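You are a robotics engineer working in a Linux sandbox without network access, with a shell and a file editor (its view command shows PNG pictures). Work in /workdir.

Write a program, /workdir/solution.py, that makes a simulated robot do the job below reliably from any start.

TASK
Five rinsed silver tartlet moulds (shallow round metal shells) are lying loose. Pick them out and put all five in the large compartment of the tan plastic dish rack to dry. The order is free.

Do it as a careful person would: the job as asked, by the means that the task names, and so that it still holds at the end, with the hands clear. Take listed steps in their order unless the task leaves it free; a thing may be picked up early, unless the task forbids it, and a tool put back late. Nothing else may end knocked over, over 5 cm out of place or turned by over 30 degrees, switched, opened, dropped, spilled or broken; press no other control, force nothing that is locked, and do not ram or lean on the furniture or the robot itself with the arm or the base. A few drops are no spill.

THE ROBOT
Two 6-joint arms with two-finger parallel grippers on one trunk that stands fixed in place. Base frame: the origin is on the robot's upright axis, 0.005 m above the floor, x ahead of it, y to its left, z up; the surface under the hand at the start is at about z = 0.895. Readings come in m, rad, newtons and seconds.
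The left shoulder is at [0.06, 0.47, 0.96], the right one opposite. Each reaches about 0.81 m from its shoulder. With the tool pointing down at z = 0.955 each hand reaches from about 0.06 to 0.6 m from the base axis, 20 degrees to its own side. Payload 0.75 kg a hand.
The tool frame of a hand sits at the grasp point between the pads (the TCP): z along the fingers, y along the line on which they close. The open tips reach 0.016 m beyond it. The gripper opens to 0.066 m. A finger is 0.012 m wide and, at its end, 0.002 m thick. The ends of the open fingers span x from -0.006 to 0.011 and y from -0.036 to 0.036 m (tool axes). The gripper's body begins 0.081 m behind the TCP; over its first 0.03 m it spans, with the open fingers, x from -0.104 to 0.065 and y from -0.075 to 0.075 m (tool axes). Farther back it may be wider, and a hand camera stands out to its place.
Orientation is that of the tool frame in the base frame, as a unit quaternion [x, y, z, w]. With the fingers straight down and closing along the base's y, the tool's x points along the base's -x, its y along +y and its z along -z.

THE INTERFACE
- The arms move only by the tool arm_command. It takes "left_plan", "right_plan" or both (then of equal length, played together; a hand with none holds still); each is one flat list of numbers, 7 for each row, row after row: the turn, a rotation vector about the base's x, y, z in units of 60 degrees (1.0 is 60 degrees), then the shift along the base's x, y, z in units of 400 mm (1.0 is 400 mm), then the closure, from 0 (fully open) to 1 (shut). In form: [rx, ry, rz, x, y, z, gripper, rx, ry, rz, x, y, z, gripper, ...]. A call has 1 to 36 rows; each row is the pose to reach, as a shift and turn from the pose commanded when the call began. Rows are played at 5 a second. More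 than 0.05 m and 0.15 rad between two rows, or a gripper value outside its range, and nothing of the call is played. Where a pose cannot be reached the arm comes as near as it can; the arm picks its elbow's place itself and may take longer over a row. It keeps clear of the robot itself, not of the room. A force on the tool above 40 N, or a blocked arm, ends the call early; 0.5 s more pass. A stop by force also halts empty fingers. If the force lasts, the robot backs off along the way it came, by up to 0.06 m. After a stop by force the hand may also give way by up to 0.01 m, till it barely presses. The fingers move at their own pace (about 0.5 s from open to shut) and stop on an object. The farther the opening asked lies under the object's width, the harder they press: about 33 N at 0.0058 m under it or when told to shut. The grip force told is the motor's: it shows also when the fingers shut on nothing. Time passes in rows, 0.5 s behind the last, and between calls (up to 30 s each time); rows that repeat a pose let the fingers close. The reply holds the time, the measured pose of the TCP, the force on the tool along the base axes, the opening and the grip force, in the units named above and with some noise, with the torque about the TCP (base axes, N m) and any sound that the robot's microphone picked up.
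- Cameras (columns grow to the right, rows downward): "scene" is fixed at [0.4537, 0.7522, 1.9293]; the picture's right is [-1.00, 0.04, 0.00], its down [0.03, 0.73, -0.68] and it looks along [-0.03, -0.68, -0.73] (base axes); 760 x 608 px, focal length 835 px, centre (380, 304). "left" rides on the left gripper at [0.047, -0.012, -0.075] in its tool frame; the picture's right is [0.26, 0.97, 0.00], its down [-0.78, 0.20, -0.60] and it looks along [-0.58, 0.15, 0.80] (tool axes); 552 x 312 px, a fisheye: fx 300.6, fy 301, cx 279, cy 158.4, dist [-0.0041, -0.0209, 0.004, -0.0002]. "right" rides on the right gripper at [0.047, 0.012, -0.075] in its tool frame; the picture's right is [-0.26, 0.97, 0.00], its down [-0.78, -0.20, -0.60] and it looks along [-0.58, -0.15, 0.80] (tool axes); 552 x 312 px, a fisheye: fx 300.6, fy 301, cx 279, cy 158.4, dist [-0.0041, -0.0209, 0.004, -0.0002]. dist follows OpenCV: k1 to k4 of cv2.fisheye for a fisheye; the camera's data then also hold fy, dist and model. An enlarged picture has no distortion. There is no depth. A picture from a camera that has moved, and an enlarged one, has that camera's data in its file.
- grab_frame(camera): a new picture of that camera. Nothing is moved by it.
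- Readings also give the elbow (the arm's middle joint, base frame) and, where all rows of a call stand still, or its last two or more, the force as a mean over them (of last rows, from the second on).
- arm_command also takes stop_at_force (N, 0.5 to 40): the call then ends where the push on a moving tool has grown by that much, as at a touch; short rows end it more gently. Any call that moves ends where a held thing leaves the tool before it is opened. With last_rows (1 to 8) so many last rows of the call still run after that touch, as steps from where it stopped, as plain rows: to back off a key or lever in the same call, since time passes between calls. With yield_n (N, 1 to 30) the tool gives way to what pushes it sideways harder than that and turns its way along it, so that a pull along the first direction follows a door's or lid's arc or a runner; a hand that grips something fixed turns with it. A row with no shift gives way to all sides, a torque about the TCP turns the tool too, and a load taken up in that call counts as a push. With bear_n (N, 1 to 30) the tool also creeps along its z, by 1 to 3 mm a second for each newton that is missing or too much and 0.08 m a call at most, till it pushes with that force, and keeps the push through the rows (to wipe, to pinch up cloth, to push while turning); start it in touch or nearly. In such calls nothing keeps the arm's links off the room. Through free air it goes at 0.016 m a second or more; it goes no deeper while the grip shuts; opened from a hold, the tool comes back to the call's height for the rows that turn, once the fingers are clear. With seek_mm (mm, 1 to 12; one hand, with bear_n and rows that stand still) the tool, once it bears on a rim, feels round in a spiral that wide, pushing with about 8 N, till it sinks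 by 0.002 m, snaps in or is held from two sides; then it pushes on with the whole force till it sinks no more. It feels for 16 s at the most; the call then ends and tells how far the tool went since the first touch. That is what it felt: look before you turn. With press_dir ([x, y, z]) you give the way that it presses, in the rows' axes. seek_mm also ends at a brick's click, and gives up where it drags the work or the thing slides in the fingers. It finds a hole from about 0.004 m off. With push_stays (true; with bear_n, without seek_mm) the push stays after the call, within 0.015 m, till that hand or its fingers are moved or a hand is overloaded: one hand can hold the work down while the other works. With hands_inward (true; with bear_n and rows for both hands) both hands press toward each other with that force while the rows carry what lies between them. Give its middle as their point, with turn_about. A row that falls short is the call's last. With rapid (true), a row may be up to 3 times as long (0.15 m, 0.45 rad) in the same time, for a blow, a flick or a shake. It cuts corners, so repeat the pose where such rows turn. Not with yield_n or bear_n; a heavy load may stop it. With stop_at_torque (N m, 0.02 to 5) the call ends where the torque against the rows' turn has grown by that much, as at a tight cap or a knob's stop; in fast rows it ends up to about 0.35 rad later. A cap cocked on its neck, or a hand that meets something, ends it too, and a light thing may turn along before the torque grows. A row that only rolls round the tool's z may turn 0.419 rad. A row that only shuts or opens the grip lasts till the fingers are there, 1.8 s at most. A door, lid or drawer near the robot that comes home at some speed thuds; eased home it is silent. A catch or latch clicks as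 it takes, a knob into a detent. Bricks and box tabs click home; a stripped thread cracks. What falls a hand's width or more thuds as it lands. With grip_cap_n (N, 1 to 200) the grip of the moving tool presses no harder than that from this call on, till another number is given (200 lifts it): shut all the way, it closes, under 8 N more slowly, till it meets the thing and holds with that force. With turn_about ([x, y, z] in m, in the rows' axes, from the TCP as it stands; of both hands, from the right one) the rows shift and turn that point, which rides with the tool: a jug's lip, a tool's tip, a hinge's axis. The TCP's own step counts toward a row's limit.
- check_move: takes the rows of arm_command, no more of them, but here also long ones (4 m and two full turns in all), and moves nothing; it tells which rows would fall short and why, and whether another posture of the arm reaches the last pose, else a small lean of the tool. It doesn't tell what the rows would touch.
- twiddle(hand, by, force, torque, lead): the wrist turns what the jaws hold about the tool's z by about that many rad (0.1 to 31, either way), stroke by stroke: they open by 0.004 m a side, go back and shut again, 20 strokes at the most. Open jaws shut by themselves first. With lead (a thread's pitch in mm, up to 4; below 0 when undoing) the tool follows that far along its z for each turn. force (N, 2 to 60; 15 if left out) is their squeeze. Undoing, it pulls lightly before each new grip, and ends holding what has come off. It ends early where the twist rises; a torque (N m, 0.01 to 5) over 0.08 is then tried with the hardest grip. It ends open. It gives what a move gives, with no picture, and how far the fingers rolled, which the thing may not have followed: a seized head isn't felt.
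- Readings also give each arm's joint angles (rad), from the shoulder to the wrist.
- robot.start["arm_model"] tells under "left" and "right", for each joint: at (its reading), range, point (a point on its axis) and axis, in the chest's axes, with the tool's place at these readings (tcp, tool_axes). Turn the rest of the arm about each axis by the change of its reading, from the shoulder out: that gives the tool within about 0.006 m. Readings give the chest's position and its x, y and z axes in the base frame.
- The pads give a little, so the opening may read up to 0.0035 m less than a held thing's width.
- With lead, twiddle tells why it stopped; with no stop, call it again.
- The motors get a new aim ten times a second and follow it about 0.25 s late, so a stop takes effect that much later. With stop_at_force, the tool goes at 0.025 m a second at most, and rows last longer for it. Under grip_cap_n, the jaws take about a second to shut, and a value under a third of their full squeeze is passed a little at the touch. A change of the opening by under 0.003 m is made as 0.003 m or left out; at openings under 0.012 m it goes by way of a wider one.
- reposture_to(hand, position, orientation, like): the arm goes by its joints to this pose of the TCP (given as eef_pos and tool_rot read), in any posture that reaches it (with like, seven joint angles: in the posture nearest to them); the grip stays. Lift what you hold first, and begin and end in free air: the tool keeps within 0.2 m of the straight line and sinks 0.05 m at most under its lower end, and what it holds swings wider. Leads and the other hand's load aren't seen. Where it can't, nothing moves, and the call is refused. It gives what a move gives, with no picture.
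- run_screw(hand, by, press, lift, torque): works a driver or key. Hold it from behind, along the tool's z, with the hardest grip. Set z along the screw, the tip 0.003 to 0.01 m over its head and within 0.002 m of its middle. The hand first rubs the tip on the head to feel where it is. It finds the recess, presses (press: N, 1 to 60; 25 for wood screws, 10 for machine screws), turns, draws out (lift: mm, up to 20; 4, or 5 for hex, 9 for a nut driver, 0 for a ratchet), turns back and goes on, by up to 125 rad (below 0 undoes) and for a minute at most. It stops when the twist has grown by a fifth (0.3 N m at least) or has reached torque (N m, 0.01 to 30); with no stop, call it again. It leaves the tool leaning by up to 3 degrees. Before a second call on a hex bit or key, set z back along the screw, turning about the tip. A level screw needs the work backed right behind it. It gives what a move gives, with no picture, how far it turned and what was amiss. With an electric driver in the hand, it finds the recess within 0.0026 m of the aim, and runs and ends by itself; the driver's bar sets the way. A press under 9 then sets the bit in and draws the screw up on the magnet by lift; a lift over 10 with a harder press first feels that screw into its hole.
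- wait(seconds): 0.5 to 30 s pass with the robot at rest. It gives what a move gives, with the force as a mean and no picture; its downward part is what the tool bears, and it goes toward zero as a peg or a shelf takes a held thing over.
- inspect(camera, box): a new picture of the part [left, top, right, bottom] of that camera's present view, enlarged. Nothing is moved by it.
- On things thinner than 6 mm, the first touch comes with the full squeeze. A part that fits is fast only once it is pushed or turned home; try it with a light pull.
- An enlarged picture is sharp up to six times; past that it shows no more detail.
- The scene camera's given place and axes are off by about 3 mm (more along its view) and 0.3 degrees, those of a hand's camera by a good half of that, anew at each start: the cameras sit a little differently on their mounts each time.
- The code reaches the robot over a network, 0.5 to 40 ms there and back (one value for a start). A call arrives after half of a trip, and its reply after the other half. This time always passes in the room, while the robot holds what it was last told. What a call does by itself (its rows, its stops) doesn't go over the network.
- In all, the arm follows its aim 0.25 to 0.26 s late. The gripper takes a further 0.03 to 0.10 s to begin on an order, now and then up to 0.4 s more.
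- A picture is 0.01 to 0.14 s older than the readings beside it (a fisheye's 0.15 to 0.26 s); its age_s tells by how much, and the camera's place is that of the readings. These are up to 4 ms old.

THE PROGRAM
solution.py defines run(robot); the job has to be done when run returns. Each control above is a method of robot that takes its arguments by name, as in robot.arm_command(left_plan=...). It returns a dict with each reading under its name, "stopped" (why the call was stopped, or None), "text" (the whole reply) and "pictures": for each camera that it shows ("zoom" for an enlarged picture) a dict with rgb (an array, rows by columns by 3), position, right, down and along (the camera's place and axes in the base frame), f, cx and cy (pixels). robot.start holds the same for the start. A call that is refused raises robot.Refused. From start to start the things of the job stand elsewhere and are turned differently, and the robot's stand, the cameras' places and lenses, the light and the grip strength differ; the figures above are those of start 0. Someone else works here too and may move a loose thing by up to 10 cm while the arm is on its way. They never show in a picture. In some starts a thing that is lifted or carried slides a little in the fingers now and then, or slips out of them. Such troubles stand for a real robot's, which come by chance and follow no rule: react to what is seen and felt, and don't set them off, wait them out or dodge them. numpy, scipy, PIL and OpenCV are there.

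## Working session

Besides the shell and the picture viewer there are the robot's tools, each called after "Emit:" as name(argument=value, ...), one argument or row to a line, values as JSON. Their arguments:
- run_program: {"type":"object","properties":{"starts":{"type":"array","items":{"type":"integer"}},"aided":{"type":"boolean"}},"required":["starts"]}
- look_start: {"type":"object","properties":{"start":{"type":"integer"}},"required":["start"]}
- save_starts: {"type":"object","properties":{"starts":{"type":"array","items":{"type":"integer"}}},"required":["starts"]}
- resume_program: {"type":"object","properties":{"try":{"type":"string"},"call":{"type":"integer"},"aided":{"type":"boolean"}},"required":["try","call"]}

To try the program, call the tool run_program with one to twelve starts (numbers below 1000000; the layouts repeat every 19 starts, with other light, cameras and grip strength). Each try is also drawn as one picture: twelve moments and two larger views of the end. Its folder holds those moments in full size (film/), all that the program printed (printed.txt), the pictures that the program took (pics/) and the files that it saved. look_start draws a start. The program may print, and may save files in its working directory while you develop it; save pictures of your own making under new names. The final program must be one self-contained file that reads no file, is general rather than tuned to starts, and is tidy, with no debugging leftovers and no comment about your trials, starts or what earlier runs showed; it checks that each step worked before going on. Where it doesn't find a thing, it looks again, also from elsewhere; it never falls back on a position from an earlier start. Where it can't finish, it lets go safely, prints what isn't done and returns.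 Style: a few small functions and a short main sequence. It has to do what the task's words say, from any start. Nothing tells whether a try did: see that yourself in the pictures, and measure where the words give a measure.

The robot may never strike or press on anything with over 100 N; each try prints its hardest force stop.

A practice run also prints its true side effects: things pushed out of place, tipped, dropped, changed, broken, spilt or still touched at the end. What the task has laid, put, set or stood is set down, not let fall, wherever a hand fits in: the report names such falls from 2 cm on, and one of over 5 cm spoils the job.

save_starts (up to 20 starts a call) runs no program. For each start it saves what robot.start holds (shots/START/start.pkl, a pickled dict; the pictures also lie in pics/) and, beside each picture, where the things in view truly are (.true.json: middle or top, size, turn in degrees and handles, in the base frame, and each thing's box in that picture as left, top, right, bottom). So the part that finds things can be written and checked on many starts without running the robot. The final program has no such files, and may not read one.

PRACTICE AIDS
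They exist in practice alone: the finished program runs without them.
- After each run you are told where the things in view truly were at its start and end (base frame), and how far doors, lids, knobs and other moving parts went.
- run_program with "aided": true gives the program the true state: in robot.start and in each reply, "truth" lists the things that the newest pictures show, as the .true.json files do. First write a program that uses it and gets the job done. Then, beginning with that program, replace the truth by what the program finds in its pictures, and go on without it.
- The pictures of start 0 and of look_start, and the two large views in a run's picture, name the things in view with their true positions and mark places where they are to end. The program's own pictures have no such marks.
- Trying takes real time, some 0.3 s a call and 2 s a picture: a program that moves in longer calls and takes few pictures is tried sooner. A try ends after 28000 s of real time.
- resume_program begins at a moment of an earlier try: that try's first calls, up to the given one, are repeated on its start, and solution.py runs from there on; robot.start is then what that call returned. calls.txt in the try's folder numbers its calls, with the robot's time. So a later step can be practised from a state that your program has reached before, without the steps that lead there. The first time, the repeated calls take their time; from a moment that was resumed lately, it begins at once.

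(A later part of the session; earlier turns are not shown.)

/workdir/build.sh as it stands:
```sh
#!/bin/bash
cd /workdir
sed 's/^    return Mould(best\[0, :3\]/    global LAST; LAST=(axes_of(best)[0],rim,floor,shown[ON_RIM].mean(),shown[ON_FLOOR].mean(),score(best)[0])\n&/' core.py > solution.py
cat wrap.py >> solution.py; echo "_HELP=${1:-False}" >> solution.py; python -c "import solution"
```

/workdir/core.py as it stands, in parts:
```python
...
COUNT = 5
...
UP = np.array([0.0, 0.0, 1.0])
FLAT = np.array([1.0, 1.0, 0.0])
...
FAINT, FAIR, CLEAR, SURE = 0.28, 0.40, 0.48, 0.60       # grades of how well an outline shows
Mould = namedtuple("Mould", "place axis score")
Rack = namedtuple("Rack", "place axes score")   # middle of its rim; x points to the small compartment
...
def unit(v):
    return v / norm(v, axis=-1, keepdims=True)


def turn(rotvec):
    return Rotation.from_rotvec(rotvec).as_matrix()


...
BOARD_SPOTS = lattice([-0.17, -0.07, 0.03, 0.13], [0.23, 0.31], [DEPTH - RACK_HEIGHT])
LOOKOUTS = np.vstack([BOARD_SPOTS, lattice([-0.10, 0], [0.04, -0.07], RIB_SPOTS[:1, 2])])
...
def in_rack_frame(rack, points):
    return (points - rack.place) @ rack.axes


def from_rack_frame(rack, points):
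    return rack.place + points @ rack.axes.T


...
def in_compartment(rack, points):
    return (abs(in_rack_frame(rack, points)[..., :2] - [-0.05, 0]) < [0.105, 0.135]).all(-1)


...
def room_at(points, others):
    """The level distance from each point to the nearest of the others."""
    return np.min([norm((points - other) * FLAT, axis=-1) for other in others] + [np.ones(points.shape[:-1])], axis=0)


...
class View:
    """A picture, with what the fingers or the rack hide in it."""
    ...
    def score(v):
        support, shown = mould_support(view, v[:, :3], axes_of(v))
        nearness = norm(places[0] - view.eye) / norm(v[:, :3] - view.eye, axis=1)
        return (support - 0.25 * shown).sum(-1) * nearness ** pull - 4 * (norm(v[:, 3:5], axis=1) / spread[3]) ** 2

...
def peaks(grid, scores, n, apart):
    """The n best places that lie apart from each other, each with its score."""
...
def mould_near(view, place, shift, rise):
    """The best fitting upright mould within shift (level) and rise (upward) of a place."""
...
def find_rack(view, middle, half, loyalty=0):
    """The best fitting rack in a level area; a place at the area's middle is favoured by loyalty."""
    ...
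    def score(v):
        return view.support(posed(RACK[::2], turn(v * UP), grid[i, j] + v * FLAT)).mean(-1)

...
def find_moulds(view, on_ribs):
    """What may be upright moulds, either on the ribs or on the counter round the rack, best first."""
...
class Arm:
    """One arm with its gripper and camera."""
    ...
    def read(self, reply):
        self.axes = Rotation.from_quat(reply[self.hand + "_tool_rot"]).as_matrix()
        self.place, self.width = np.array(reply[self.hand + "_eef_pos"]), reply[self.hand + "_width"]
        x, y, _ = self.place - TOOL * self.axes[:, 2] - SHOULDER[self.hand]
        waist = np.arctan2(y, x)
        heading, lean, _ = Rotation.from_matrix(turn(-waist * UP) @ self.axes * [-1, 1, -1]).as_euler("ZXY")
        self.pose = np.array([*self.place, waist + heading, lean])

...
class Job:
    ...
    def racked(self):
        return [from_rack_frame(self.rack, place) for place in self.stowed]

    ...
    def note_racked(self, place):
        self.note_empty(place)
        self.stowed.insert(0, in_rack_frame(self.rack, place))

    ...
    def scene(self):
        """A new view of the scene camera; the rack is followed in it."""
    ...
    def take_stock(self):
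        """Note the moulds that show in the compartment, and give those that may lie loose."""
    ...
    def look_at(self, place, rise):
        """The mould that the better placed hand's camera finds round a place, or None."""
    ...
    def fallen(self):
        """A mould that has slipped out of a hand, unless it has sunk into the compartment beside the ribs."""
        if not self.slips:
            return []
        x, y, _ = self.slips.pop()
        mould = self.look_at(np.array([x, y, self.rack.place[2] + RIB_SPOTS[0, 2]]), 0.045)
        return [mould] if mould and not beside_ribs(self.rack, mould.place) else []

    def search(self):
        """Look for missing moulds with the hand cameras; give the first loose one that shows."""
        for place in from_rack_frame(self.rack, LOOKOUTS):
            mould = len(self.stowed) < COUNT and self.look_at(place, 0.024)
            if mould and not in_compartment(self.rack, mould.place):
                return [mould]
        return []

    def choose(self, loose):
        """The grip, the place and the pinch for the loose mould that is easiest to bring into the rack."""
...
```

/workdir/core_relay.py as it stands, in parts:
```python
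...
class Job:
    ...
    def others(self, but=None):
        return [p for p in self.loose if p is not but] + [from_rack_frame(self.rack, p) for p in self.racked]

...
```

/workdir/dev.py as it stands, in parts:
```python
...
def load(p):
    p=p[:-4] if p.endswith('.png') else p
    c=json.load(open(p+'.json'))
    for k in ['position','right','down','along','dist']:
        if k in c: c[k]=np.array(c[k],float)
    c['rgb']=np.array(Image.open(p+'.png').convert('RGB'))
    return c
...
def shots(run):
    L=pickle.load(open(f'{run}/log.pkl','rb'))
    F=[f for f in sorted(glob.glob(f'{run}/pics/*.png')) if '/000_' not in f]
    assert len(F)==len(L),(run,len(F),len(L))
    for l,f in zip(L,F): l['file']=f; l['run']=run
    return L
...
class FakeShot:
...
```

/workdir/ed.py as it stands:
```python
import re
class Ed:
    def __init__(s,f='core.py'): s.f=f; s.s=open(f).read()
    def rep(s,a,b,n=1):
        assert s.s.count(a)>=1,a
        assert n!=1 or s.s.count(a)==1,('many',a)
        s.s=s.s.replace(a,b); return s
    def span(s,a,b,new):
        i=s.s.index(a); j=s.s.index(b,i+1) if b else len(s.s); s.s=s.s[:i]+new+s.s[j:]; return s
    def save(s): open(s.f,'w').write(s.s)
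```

View /workdir/pics/v.png

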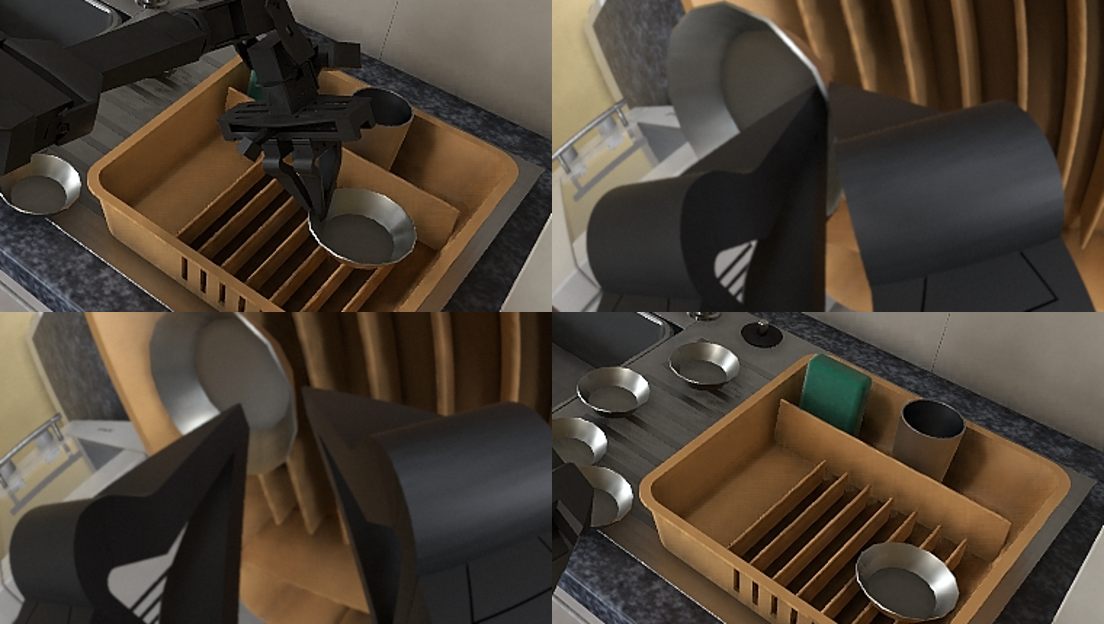

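```bash
cd /workdir && cat > t22.py <<'E'
from dev import *; from core import *
P='runs/023_start159/pics/'
rack=Rack(np.array([.498,-.608,.989]),turn(np.radians(-6)*UP),1)
L=lambda p:(in_rack_frame(rack,p)*1000).round()
for f,z in (('034_right',.04),('042_right',-.014)):
    v=View(load(P+f),1.6); m=mould_near(v,from_rack_frame(rack,np.array([-.1,-.097,z])),.05,.02); print(f,L(m.place),m.score,m.axis,'eye',L(v.eye))
for f,z in (('032_scene',.04),('048_scene',-.014)):
    v=View(load(P+f),.8); m=mould_near(v,from_rack_frame(rack,np.array([-.1,-.097,z])),.05,.0); print(f,L(m.place),m.score)
for f in ('010','028','032','048'):
    v=View(load(P+f+'_scene'),.8); r=find_rack(v,rack.place,(.33,.33),.1); print(f,L(r.place),r.score,np.degrees(np.arctan2(r.axes[1,0],r.axes[0,0])))
E
python t22.py; ./build.sh
```

```text
034_right [-134.  -89.   50.] 0.36051784740818693 [-0.0156  0.025   0.9996] eye [-110.    7.   90.]
042_right [-76. -92. -23.] 0.5080617310756902 [-0.0001 -0.0217  0.9998] eye [-107.   18.   67.]
032_scene [-77. -90.  46.] 0.4714357257869522
048_scene [-78. -96.  -8.] 0.5870972002594829
010 [-4.  3.  0.] 0.9085554209926672 -5.682559412426037
028 [-4.  3.  0.] 0.9146480466608415 -5.67914241207787
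032 [-4.  3.  0.] 0.7155638845343338 -5.663988679567773
048 [-4.  3.  0.] 0.8612150386341831 -5.663525755701236
```

Emit:
run_program(
  starts=[159],
  aided=true,
)

```text
start 159: the program ran to its end; ended at 415 s after 214 calls; force stops 0; side effects: none; picture: runs/024_start159/film.png
truly, at the start (base frame, m): tartlet mould middle [0.348, -0.371, 0.923], turned -98.0 degrees; dish rack top [0.458, -0.604, 0.915], turned -96.0 degrees; tartlet mould middle [0.398, -0.294, 0.923], turned -96.0 degrees; tartlet mould middle [0.439, -0.393, 0.923], turned -95.0 degrees; tartlet mould middle [0.518, -0.276, 0.923], turned -12.0 degrees; tartlet mould middle [0.643, -0.337, 0.923], turned -15.0 degrees; coffee filter middle [0.652, 0.493, 1.154], turned -100.0 degrees; washing-up liquid cap middle [0.618, 0.312, 1.09], turned -106.0 degrees; coffee maker switch middle [0.568, 0.455, 0.924], turned to -10.0 degrees (shut -10.0, open 10.0); coffee jug middle [0.631, 0.497, 1.008], turned 170.0 degrees; washing-up liquid bottle middle [0.618, 0.312, 0.994], turned -106.0 degrees; dish rack middle [0.498, -0.608, 0.95], turned -96.0 degrees; coffee maker lid middle [0.705, 0.485, 1.221], turned to -0.0 degrees (shut 0.0, open 100.0); scouring pad middle [0.622, -0.524, 0.973], turned -96.0 degrees
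truly, at the end (base frame, m): tartlet mould middle [0.368, -0.574, 0.963], turned 17.0 degrees; tartlet mould middle [0.436, -0.637, 0.963], turned 144.0 degrees; tartlet mould middle [0.502, -0.7, 0.963], turned -72.0 degrees; tartlet mould middle [0.515, -0.565, 0.963], turned -55.0 degrees; tartlet mould middle [0.363, -0.692, 0.963], turned -134.0 degrees
truly, parts that move: coffee maker switch turns from -10 (shut) to 10 (open) degrees: -10 at the start, -10 to -10 on the way, -10 at the end; coffee maker lid turns from 0 (shut) to 100 (open) degrees: -0 at the start, -0 to -0 on the way, -0 at the end; dishwasher power button slides from 0 (shut) to 3 (open) mm: -0 at the start, -0 to -0 on the way, -0 at the end; tap spout turns from -20 (shut) to 75 (open) degrees: 0 at the start, 0 to 0 on the way, 0 at the end; tap lever turns from 0 (shut) to 28 (open) degrees: -0 at the start, -0 to -0 on the way, -0 at the end; eco button slides from 0 (shut) to 3 (open) mm: -0 at the start, -0 to -0 on the way, -0 at the end; hot wash button slides from 0 (shut) to 3 (open) mm: -0 at the start, -0 to -0 on the way, -0 at the end; microwave door turns from 0 (shut) to 100 (open) degrees: 0 at the start, 0 to 0 on the way, 0 at the end
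```

```bash
cd /workdir && grep -v " rack " runs/024_start159/log.txt | cut -c1-170; python - <<'E'
from dev import *
P='runs/023_start159/pics/'
ims=[np.array(Image.open(P+f+'_right.png').convert('RGB')) for f in('015','019','027','034','064','071')]
Image.fromarray(np.vstack([np.hstack(ims[i:i+2]) for i in range(0,len(ims),2)])).save('pics/v.png')
for f in('019','027','034','042'):
    c=load(P+f+'_right'); print(f,c['position'],c['right'],c['along'])
E
```

```text
   #8 stock loose [(649, -328, 0.63), (524, -267, 0.63), (444, -385, 0.54)] stowed [] MISS [[348, -371, 935], [398, -294, 935]]
#8 CHOOSE right [444, -385, 924] [ 53. -31.]
   #12 near [423, -403, 928] sc 0.69 tilt 4 err [-16, -9, -7] ttilt 0
   #15 near [431, -404, 925] sc 0.54 tilt 2 err [-7, -11, -10] ttilt 0
   #16 go err [2, 3, 15] 0.008
   #19 go err [3, 4, 1] 0.008
   #29 near [450, -401, 933] sc 0.78 tilt 1 err [-9, 2, -2] ttilt 0
#32 CHOOSE right [450, -401, 933] [ 60. -31.]
   #36 near [447, -413, 925] sc 0.71 tilt 1 err [-12, -9, -10] ttilt 0
   #39 near [448, -415, 929] sc 0.64 tilt 2 err [-11, -12, -6] ttilt 0
   #43 ['stopped in row 5 (right hand): the held thing left the tool; the commanded pose is now the measured one']
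the right arm stopped: stopped in row 5 (right hand): the held thing left the tool; the commanded pose is now the measured one
   #45 held [442, -403, 945] sc 0.68 tilt 7 err [-31, 0, 10] ttilt 0 tool [1, -26, 22] w 0.0
   #46 TRUE changed [('tart', [377, -367, 923], 0), ('tart', [407, -280, 923], 0), ('tart', [472, -402, 923], 0)]
#46 PUT right [-118, -97, -14] [-18. -31.]
the mould has slipped out of the right hand
   #61 near [399, -785, 911] sc 0.30 tilt 1 err [-73, -384, -24] ttilt 0
   #62 stock loose [(636, -355, 0.65), (366, -387, 0.44), (512, -290, 0.43)] stowed [] MISS [[407, -280, 935]]
#65 CHOOSE right [636, -355, 922] [101. -31.]
   #69 near [639, -350, 935] sc 0.65 tilt 4 err [-4, -13, 0] ttilt 0
   #72 near [642, -350, 933] sc 0.67 tilt 5 err [-1, -12, -2] ttilt 0
   #78 held [643, -354, 1034] sc 0.55 tilt 6 err [-4, -12, -1] ttilt 1 tool [2, -35, 21] w 0.0039
#79 PUT right [-118, -97, -14] [-18. -31.]
   #85 held [363, -703, 1017] sc 0.48 tilt 1 err [-7, 8, -7] ttilt 4 tool [0, -34, 21] w 0.0039
   #85 reading_error [-2, 23, 2] [0.26 0.37 1.   0.7 ]
   #91 near [362, -682, 968] sc 0.64 tilt 2 err [-10, 11, -7] ttilt 0
   #95 TRUE changed [('tart', [372, -692, 963], 0)]
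   #95 stock loose [(511, -289, 0.64), (464, -415, 0.47), (368, -382, 0.44)] stowed [[-120, -101]] MISS [[407, -280, 935]]
#95 CHOOSE right [511, -289, 925] [112. -31.]
   #99 near [516, -291, 935] sc 0.73 tilt 4 err [-2, -14, 0] ttilt 0
   #102 near [517, -291, 935] sc 0.70 tilt 3 err [-1, -14, 0] ttilt 0
   #108 held [521, -298, 1038] sc 0.67 tilt 2 err [-5, -13, 0] ttilt 3 tool [7, -35, 19] w 0.0043
#109 PUT right [17, 38, -14] [ 76. -31.]
   #114 held [512, -591, 1022] sc 0.68 tilt 1 err [-9, -6, -1] ttilt 2 tool [6, -34, 20] w 0.0043
   #114 reading_error [-2, 13, 2] [0.37 0.19 1.   0.61]
   #120 near [519, -574, 970] sc 0.69 tilt 3 err [-4, -7, -5] ttilt 0
   #124 TRUE changed [('tart', [524, -567, 963], 0)]
   #124 stock loose [(467, -417, 0.52), (371, -383, 0.43)] stowed [[-121, -101], [18, 40]] MISS [[409, -279, 935]]
#124 CHOOSE right [467, -417, 929] [ 17. -31.]
   #128 near [457, -404, 929] sc 0.74 tilt 3 err [-15, -2, -6] ttilt 0
   #131 near [457, -405, 930] sc 0.71 tilt 3 err [-15, -3, -5] ttilt 0
   #137 held [457, -378, 1043] sc 0.63 tilt 4 err [-13, 0, -4] ttilt 1 tool [0, -34, 17] w 0.0031
#138 PUT right [17, -97, -14] [ 40. -31.]
   #143 held [500, -715, 1025] sc 0.73 tilt 2 err [-11, -3, -5] ttilt 3 tool [-1, -33, 19] w 0.0031
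   #143 reading_error [-2, 17, 0] [0.48 0.15 1.   0.61]
   #149 near [495, -703, 969] sc 0.72 tilt 2 err [-10, -2, -6] ttilt 0
   #153 TRUE changed [('tart', [506, -701, 963], 0)]
   #153 stock loose [(367, -381, 0.42)] stowed [[-121, -102], [18, 39], [13, -97]] MISS [[409, -279, 935]]
#153 CHOOSE right [367, -381, 930] [ 96. -31.]
   #157 near [369, -378, 931] sc 0.72 tilt 3 err [-8, -11, -4] ttilt 0
   #160 near [371, -379, 932] sc 0.67 tilt 3 err [-6, -12, -3] ttilt 0
   #166 held [363, -379, 1042] sc 0.67 tilt 3 err [-10, -9, -3] ttilt 2 tool [3, -32, 17] w 0.002
#167 PUT right [-118, 38, -14] [-137.  -31.]
   #173 held [388, -566, 1031] sc 0.73 tilt 5 err [12, 2, 8] ttilt 6 tool [4, -34, 16] w 0.002
   #173 reading_error [0, 0, 0] [ 0.17 -0.01  1.    0.62]
   #180 near [381, -578, 982] sc 0.68 tilt 4 err [12, 4, 7] ttilt 0
   #185 TRUE changed [('tart', [369, -581, 963], 0), ('dish', [449, -602, 915], None), ('tart', [499, -698, 963], 0), ('tart', [515, -565, 963], 0), ('tart', [365, -691, 
   #185 stock loose [(402, -290, 0.38)] stowed [[-132, 12], [-127, -99], [12, 41], [7, -95]]
#185 CHOOSE right [402, -290, 931] [118. -31.]
   #189 near [406, -291, 935] sc 0.73 tilt 4 err [-4, -12, 0] ttilt 0
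   #192 near [407, -293, 935] sc 0.72 tilt 4 err [-2, -13, 0] ttilt 0
   #198 held [409, -297, 1041] sc 0.76 tilt 3 err [-4, -11, 0] ttilt 1 tool [3, -34, 18] w 0.0043
#199 PUT right [-61, -40, -6] [ -7. -31.]
   #204 held [423, -653, 1026] sc 0.57 tilt 1 err [-10, 6, -7] ttilt 2 tool [3, -35, 20] w 0.0043
   #204 reading_error [-7, 22, -3] [0.44 0.52 1.   0.68]
   #210 near [425, -630, 968] sc 0.66 tilt 3 err [-11, 7, -7] ttilt 0
   #214 TRUE changed [('tart', [368, -574, 963], 0), ('tart', [436, -637, 963], 0), ('tart', [502, -700, 963], 0)]
   #214 stock loose [] stowed [[-130, 17], [-124, -102], [14, -98], [16, 40], [-55, -39]]
maxF 28
019 [ 0.3626 -0.3627  1.0099] [-0.4931  0.7104 -0.5021] [ 0.7796  0.1048 -0.6175]
027 [ 0.3805 -0.3451  1.0953] [-0.4986  0.7026 -0.5078] [ 0.7827  0.1132 -0.6119]
034 [ 0.3889 -0.5894  1.0793] [ 0.4159  0.7602 -0.4991] [ 0.4388 -0.6485 -0.6221]
042 [ 0.3934 -0.5793  1.0555] [ 0.4153  0.7578 -0.5032] [ 0.4433 -0.6517 -0.6155]
```

View /workdir/pics/v.png

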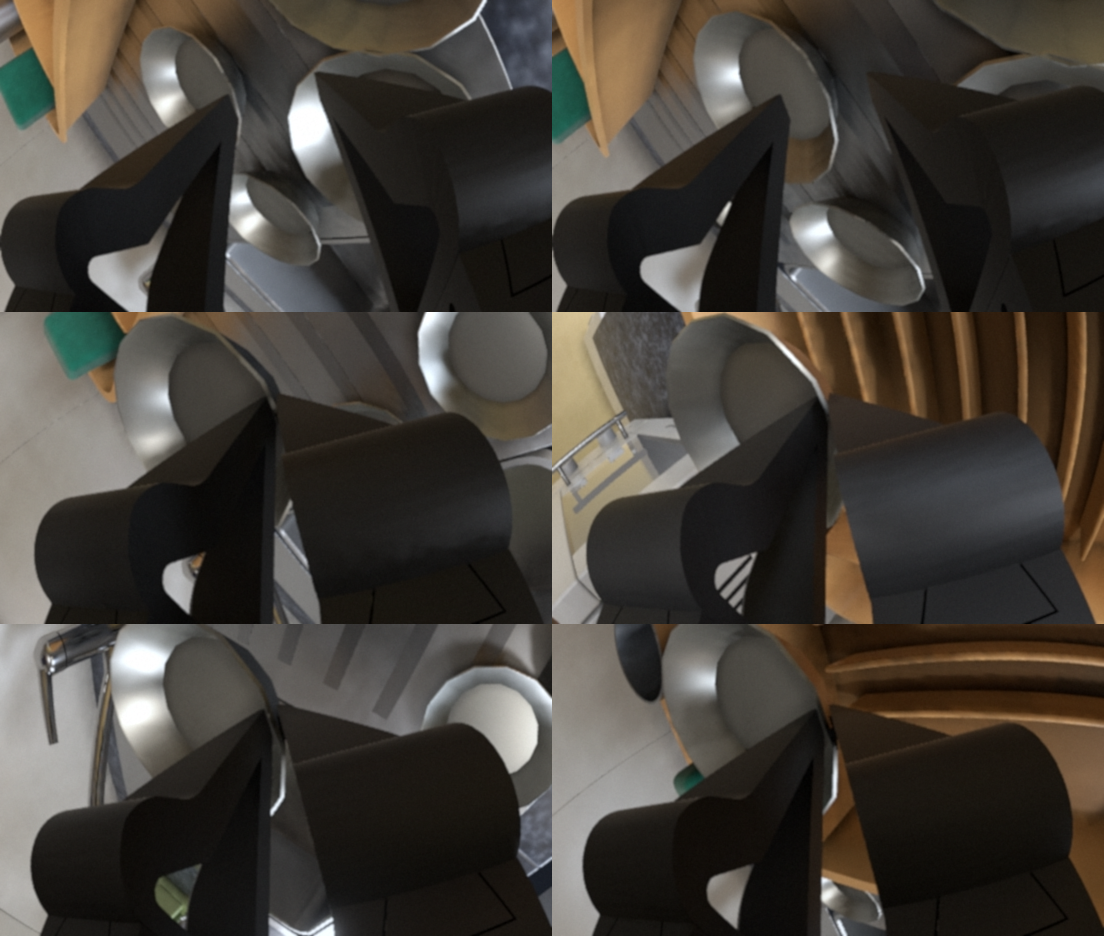

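```bash
cd /workdir && cat > t23.py <<'E'
from dev import *; from core import *
import re,ast
rows=[]; short=0; steps=0; offs=[]
for run in sorted(glob.glob('runs/01[4689]_*')+glob.glob('runs/02[0124]_*')):
    try: L=pickle.load(open(run+'/log.pkl','rb')); T=open(run+'/log.txt').read().split('\n')
    except Exception: continue
    S={l['n']:l for l in L if 'offset' in l}
    if S: offs+=[(run[5:],[ (l['offset']*1000).round() for l in S.values() if l['offset'].any()][:1])]
    for i,t in enumerate(T):
        m=re.search(r'stock loose (\[.*?\]) stowed (\[.*?\])( MISS| FALSE|$)',t)
        if m and '021' not in run and '022' not in run:
            steps+=1; n=sum(x[2]>FAIR for x in ast.literal_eval(m[1]))+len(ast.literal_eval(m[2]))
            if n<5: short+=1; print('short',run,t[:120])
        if 'reading_error' in t and ' err ' in T[i-1]:
            r=[x for x in T[:i] if ' rack ' in x][-1]
            if ' err ' not in r: continue
            g=lambda s:np.array(ast.literal_eval(re.search(r' err (\[.*?\])',s)[1]))/1000
            l=S[int(re.search(r'#(\d+)',r)[1])]; sight=l['rack'][0]-l['pic']['position']
            rows.append((g(T[i-1])-g(r),l['offset'],sight/sight[2]))
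print(short,steps,len(rows))
D,O,Z=map(np.array,zip(*rows))
for a in (0,.3,.5,.7,1):
    for b in (0,1):
        alt=a*O+(1-a)*b*Z*O[:,2:]; e=(D+O-alt)[:,:2]*1000
        print(a,b,np.sqrt((e**2).mean(0)).round(1),abs(e).max(0).round())
F=np.array([o[1][0] for o in offs if o[1]]); print('first offsets',np.sort(norm(F[:,:2],axis=1)).round(),np.sort(F[:,2]))
E
python t23.py; cat > t24.py <<'E'
from dev import *; from core import *
from multiprocessing import Pool
def f(run):
    v=View(load(sorted(glob.glob(run+'/pics/*_scene.png'))[-1]),.8)
    v.rack=find_rack(v,np.array([.55,-.15,.978]),(.45,.8))
    return run[5:],[round(float(m.score),2) for m in find_moulds(v,True)]
for r in Pool(2).map(f,sorted(glob.glob('runs/01[79]_*')+glob.glob('runs/02[03]_*'))):
    if sum(s>CLEAR for s in r[1])!=5 or len(r[1])>5: print(*r)
E
python t24.py
```

```text
short runs/014_start101    #101 stock loose [] stowed [[-120, -84], [15, -95], [15, 47]] MISS [[518, -136, 919], [652, -198, 919]]
short runs/014_start101    #118 stock loose [] stowed [[-120, -84], [14, -95], [15, 47]] MISS [[419, -151, 919], [652, -198, 919]]
short runs/014_start101    #132 stock loose [] stowed [[-120, -84], [14, -95], [15, 47]] MISS [[419, -151, 919], [652, -198, 919]]
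short runs/014_start101    #169 stock loose [] stowed [[-120, -84], [15, -95], [15, 47], [-119, 51]] MISS [[652, -198, 919]]
short runs/014_start102    #109 stock loose [] stowed [[-108, -84], [-117, 43], [17, 43]] MISS [[573, -231, 929], [698, -292, 929]]
short runs/014_start102    #151 stock loose [] stowed [[-108, -84], [17, -99], [-117, 43], [17, 43]] MISS [[573, -231, 929]]
short runs/016_start0    #22 stock loose [(479, 81, 0.78), (532, 175, 0.77), (427, 176, 0.72), (671, 146, 0.71)] stowed [] MISS [[378, 82, 103
short runs/019_start117    #8 stock loose [(544, 65, 0.74), (599, 192, 0.71), (441, 55, 0.52), (381, 142, 0.4)] stowed [] MISS [[345, 61, 918]]
short runs/019_start117    #57 stock loose [(541, 70, 0.73), (437, 60, 0.47), (378, 144, 0.44)] stowed [[-118, 42]] MISS [[345, 61, 918]]
short runs/019_start117    #107 stock loose [(378, 146, 0.47)] stowed [[17, -101], [-118, 39]] MISS [[345, 61, 918], [438, 58, 918]]
short runs/019_start117    #155 stock loose [] stowed [[-122, -102], [17, -102], [-120, 39]] MISS [[345, 61, 918], [438, 58, 918]]
short runs/019_start118    #8 stock loose [(328, 190, 0.74), (371, 270, 0.65), (474, 263, 0.45)] stowed [] MISS [[428, 172, 919], [606, 156, 919
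short runs/019_start118    #56 stock loose [(337, 195, 0.73), (427, 179, 0.57)] stowed [[-123, 45]] MISS [[485, 262, 919], [606, 156, 919]]
short runs/019_start118    #104 stock loose [(426, 180, 0.56)] stowed [[-123, 45], [18, -94]] MISS [[485, 262, 919], [606, 156, 919]]
short runs/019_start118    #152 stock loose [] stowed [[-123, 44], [-120, -95], [18, -95]] MISS [[485, 262, 919], [606, 156, 919]]
short runs/019_start118    #213 stock loose [] stowed [[-119, -94], [-123, 45], [18, -94], [12, 38]] MISS [[485, 262, 919]]
short runs/019_start118    #236 stock loose [] stowed [[-119, -94], [-122, 45], [18, -94], [11, 38]] MISS [[485, 262, 919]]
short runs/019_start119    #56 stock loose [(553, 83, 0.75), (449, 87, 0.74), (591, 192, 0.72), (358, 106, 0.34)] stowed [[14, 45]]
short runs/019_start119    #104 stock loose [(556, 85, 0.75), (594, 193, 0.7)] stowed [[-117, -99], [14, 45]] MISS [[356, 107, 922]]
short runs/019_start119    #153 stock loose [(553, 83, 0.74), (352, 108, 0.35)] stowed [[-117, -99], [20, -100], [14, 45]]
short runs/019_start119    #202 stock loose [] stowed [[19, -100], [-117, -98], [14, 45], [-120, 40]] MISS [[356, 107, 922]]
short runs/019_start123    #87 stock loose [(509, 266, 0.64), (649, 237, 0.61), (520, 174, 0.32)] stowed [[-118, -93], [17, 42]]
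short runs/019_start123    #136 stock loose [(650, 239, 0.61), (506, 166, 0.31)] stowed [[17, -101], [-118, -93], [17, 41]]
short runs/019_start123    #167 stock loose [(505, 163, 0.3)] stowed [[17, -101], [-117, 45], [-118, -93], [17, 41]]
short runs/024_start159    #8 stock loose [(649, -328, 0.63), (524, -267, 0.63), (444, -385, 0.54)] stowed [] MISS [[348, -371, 935], [398, -294
short runs/024_start159    #62 stock loose [(636, -355, 0.65), (366, -387, 0.44), (512, -290, 0.43)] stowed [] MISS [[407, -280, 935]]
short runs/024_start159    #95 stock loose [(511, -289, 0.64), (464, -415, 0.47), (368, -382, 0.44)] stowed [[-120, -101]] MISS [[407, -280, 935
short runs/024_start159    #124 stock loose [(467, -417, 0.52), (371, -383, 0.43)] stowed [[-121, -101], [18, 40]] MISS [[409, -279, 935]]
short runs/024_start159    #153 stock loose [(367, -381, 0.42)] stowed [[-121, -102], [18, 39], [13, -97]] MISS [[409, -279, 935]]
short runs/024_start159    #185 stock loose [(402, -290, 0.38)] stowed [[-132, 12], [-127, -99], [12, 41], [7, -95]]
30 115 138
0 0 [7.3 9.7] [18. 26.]
0 1 [6.8 7.8] [16. 24.]
0.3 0 [6.4 7.7] [14. 20.]
0.3 1 [6.1 6.8] [15. 19.]
0.5 0 [6.  6.9] [14. 18.]
0.5 1 [5.8 6.5] [15. 18.]
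0.7 0 [5.7 6.7] [14. 19.]
0.7 1 [5.6 6.7] [16. 17.]
1 0 [5.6 7.6] [17. 21.]
1 1 [5.6 7.6] [17. 21.]
first offsets [ 1.  1.  2.  3.  4.  4.  4.  4.  5.  6.  6.  8.  8.  9.  9.  9.  9. 10. 10. 10. 12. 13. 13. 17. 18. 19. 20. 24. 30.] [-12.  -8.  -7.  -5.  -4.  -4.  -4.  -3.  -2.  -2.  -2.  -2.  -2.  -1.  -1.  -1.   0.   0.   1.   1.   2.   2.   3.   4.   4.   7.   7.   9.  14.]
017_start106 [0.68, 0.59, 0.59, 0.53]
017_start107 [0.82, 0.76, 0.73, 0.71, 0.46]
017_start113 [0.78, 0.77, 0.77, 0.76, 0.48]
019_start125 [0.62, 0.6, 0.58, 0.54, 0.48]
020_start66 [0.77, 0.73, 0.7, 0.68]
020_start77 [0.75, 0.7, 0.61, 0.51]
023_start152 [0.7, 0.66, 0.61, 0.59, 0.48]
023_start155 [0.74, 0.69, 0.57, 0.56, 0.47]
023_start156 [0.81, 0.79, 0.77, 0.76]
023_start159 [0.81, 0.75, 0.74, 0.72]
```

```bash
cd /workdir && cp core.py core_023.py && python - <<'E'
from ed import Ed
e=Ed()
e.rep('''AMPLE = 0.02  ''','''APART = 0.06                                # sightings nearer to each other than this are of the same mould
AMPLE = 0.02  ''')
e.rep("peaks(grid, scores, 9, 0.06)","peaks(grid, scores, 9, APART)")
e.rep('''def mould_near(view, place, shift, rise):
    """The best fitting upright mould within shift (level) and rise (upward) of a place."""''','''def mould_near(view, place, shift, rise, known=()):
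    """The best fitting upright mould within shift (level) and rise (upward) of a place, other than the known ones."""''')
e.rep('''    scores = np.array([score[0] for _, score in sweeps]) * (norm((grids - place) * FLAT, axis=-1) < shift)
''','''    allowed = (room_at(grids, [place]) < shift) & (room_at(grids, known) > APART)
    scores = np.array([score[0] for _, score in sweeps]) * allowed
''')
e.rep("in_rack_frame(self.rack, place)) > 0.04]","in_rack_frame(self.rack, place)) > APART]")
e.rep("norm(place - mould.place) > 0.04]","norm(place - mould.place) > APART]")
e.rep('''        self.offsets.append(self.offset + found - seen)
''','''        limit = np.array([0.01, 0.01, 0.02])    # beyond this, it is rather the mould that has been moved
        self.offsets.append(np.clip(self.offset + found - seen, -limit, limit))
''')
e.span("    def take_stock(self):","    def look_at(",'''    def take_stock(self):
        """Note the moulds that the scene camera sees in the compartment, and give its leads on all others."""
        view, board = self.scene(), from_rack_frame(self.rack, BOARD_SPOTS)
        seen = [mould for mould in find_moulds(view, on_ribs=True) if mould.score > CLEAR]
        for mould in seen:
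            self.note_racked(mould.place)
        leads = [mould for mould in map(self.doubted, find_moulds(view, on_ribs=False))
                 if mould.score > (FAINT if room_at(mould.place, board) < 0.09 else SURE)]
        loose = sum(mould.score > FAIR for mould in leads)
        trusted = max(COUNT - loose if loose else 0, len(seen))     # the last count rests on sight, not on memory
        unseen = [Mould(place, UP, 0) for place in self.racked()[trusted:]]
        del self.stowed[trusted:]
        return unseen + leads

''')
e.rep('''    def look_at(self, place, rise):
        """The mould that the better placed hand's camera finds round a place, or None."""''','''    def look_at(self, place, rise, known):
        """A further mould that the better placed hand's camera finds round a place, or None."""''')
e.rep("place, 0.08, rise))","place, 0.08, rise, known))")
e.rep("RIB_SPOTS[0, 2]]), 0.045)","RIB_SPOTS[0, 2]]), 0.045, self.racked())")
e.span("    def search(self):","    def choose(",'''    def search(self, leads):
        """The loose moulds: the good leads, and what the hand cameras find till the count is full."""
        loose = [mould for mould in leads if mould.score > FAIR]
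        for place in [mould.place for mould in leads] + list(from_rack_frame(self.rack, LOOKOUTS)):
            known = [mould.place for mould in loose] + self.racked()
            if len(known) < COUNT and room_at(place, known) > 0.03:
                mould = self.look_at(place, 0.024, known)
                if mould and not in_compartment(self.rack, mould.place):
                    loose.append(mould)
        return loose

''')
e.rep("loose = self.fallen() or self.take_stock() or self.search()","loose = self.fallen() or self.search(self.take_stock())")
e.save()
E
./build.sh; cat >> t23.py <<'E'
for c in (.008,.01,.012):
    e=(D+O-np.clip(O,-c,c))[:,:2]*1000; print('clip',c,np.sqrt((e**2).mean(0)).round(1),abs(e).max(0).round())
E
python t23.py | tail -3
cat > t25.py <<'E'
from dev import *; from core import *
from multiprocessing import Pool
def f(run):
    L=shots(run); out=[]; allT=None
    for l in L:
        if l['cam']=='scene' and l['truth']: allT=l['truth']; last=l if 'rack' in l else None
        if l['cam']!='scene' and ('search' in l['by']) and allT and last:
            arm=Arm.__new__(Arm); arm.robot=FakeShot(l); arm.hand=l['cam']; rack=Rack(*last['rack']); v=arm.view(rack)
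            M={tuple(t['centre']):np.array(t['centre'])+.012*UP for t in allT+l['truth'] if t['name']=='tartlet mould'}; M=list(M.values())
            P=from_rack_frame(rack,LOOKOUTS); side=np.sign(arm.pose[4]); c=arm.place+side*.043*unit(arm.axes[:,1]*FLAT); p=P[norm((P-c)*FLAT,axis=1).argmin()]
            m=mould_near(v,p,.08,.024,M); out.append(('F',round(float(m.score),2),bool(in_compartment(rack,p)),run[5:],l['n']))
            for q in M:
                if room_at(q,[p])<.07 and abs(q[2]-p[2])<.015:
                    m=mould_near(v,p,.08,.024,[k for k in M if norm(k-q)>.03]); out.append(('T',round(float(m.score),2),round(1000*norm(m.place-q)),run[5:],l['n']))
    return out
R=sum(Pool(2).map(f,sorted(glob.glob('runs/019_*')+glob.glob('runs/02[12]_*'))),[])
F=sorted([r for r in R if r[0]=='F'])[::-1]; T=sorted(r for r in R if r[0]=='T')
print(len(F),F[:8]); print([r for r in F if r[2]][:6]); print(len(T),T[:8])
E
time python t25.py
```

```text
clip 0.008 [5.5 7.2] [15. 19.]
clip 0.01 [5.6 7. ] [16. 19.]
clip 0.012 [5.6 7. ] [17. 19.]
113 [('F', 0.6, True, '021_start130', 455), ('F', 0.51, False, '022_start130', 303), ('F', 0.5, True, '021_start139', 221), ('F', 0.5, False, '022_start132', 245), ('F', 0.49, True, '021_start139', 227), ('F', 0.49, False, '021_start130', 333), ('F', 0.48, False, '021_start131', 241), ('F', 0.48, False, '021_start130', 431)]
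[('F', 0.6, True, '021_start130', 455), ('F', 0.5, True, '021_start139', 221), ('F', 0.49, True, '021_start139', 227), ('F', 0.45, True, '021_start130', 461), ('F', 0.43, True, '022_start130', 327), ('F', 0.38, True, '022_start132', 266)]
23 [('T', 0.38, 107, '022_start132', 266), ('T', 0.43, 113, '022_start130', 327), ('T', 0.62, 4, '021_start139', 218), ('T', 0.67, 4, '021_start139', 224), ('T', 0.69, 2, '021_start139', 227), ('T', 0.7, 4, '021_start132', 273), ('T', 0.71, 4, '021_start132', 279), ('T', 0.72, 7, '022_start130', 330)]
real	2m7.172s
user	3m54.190s
sys	0m3.225s
```

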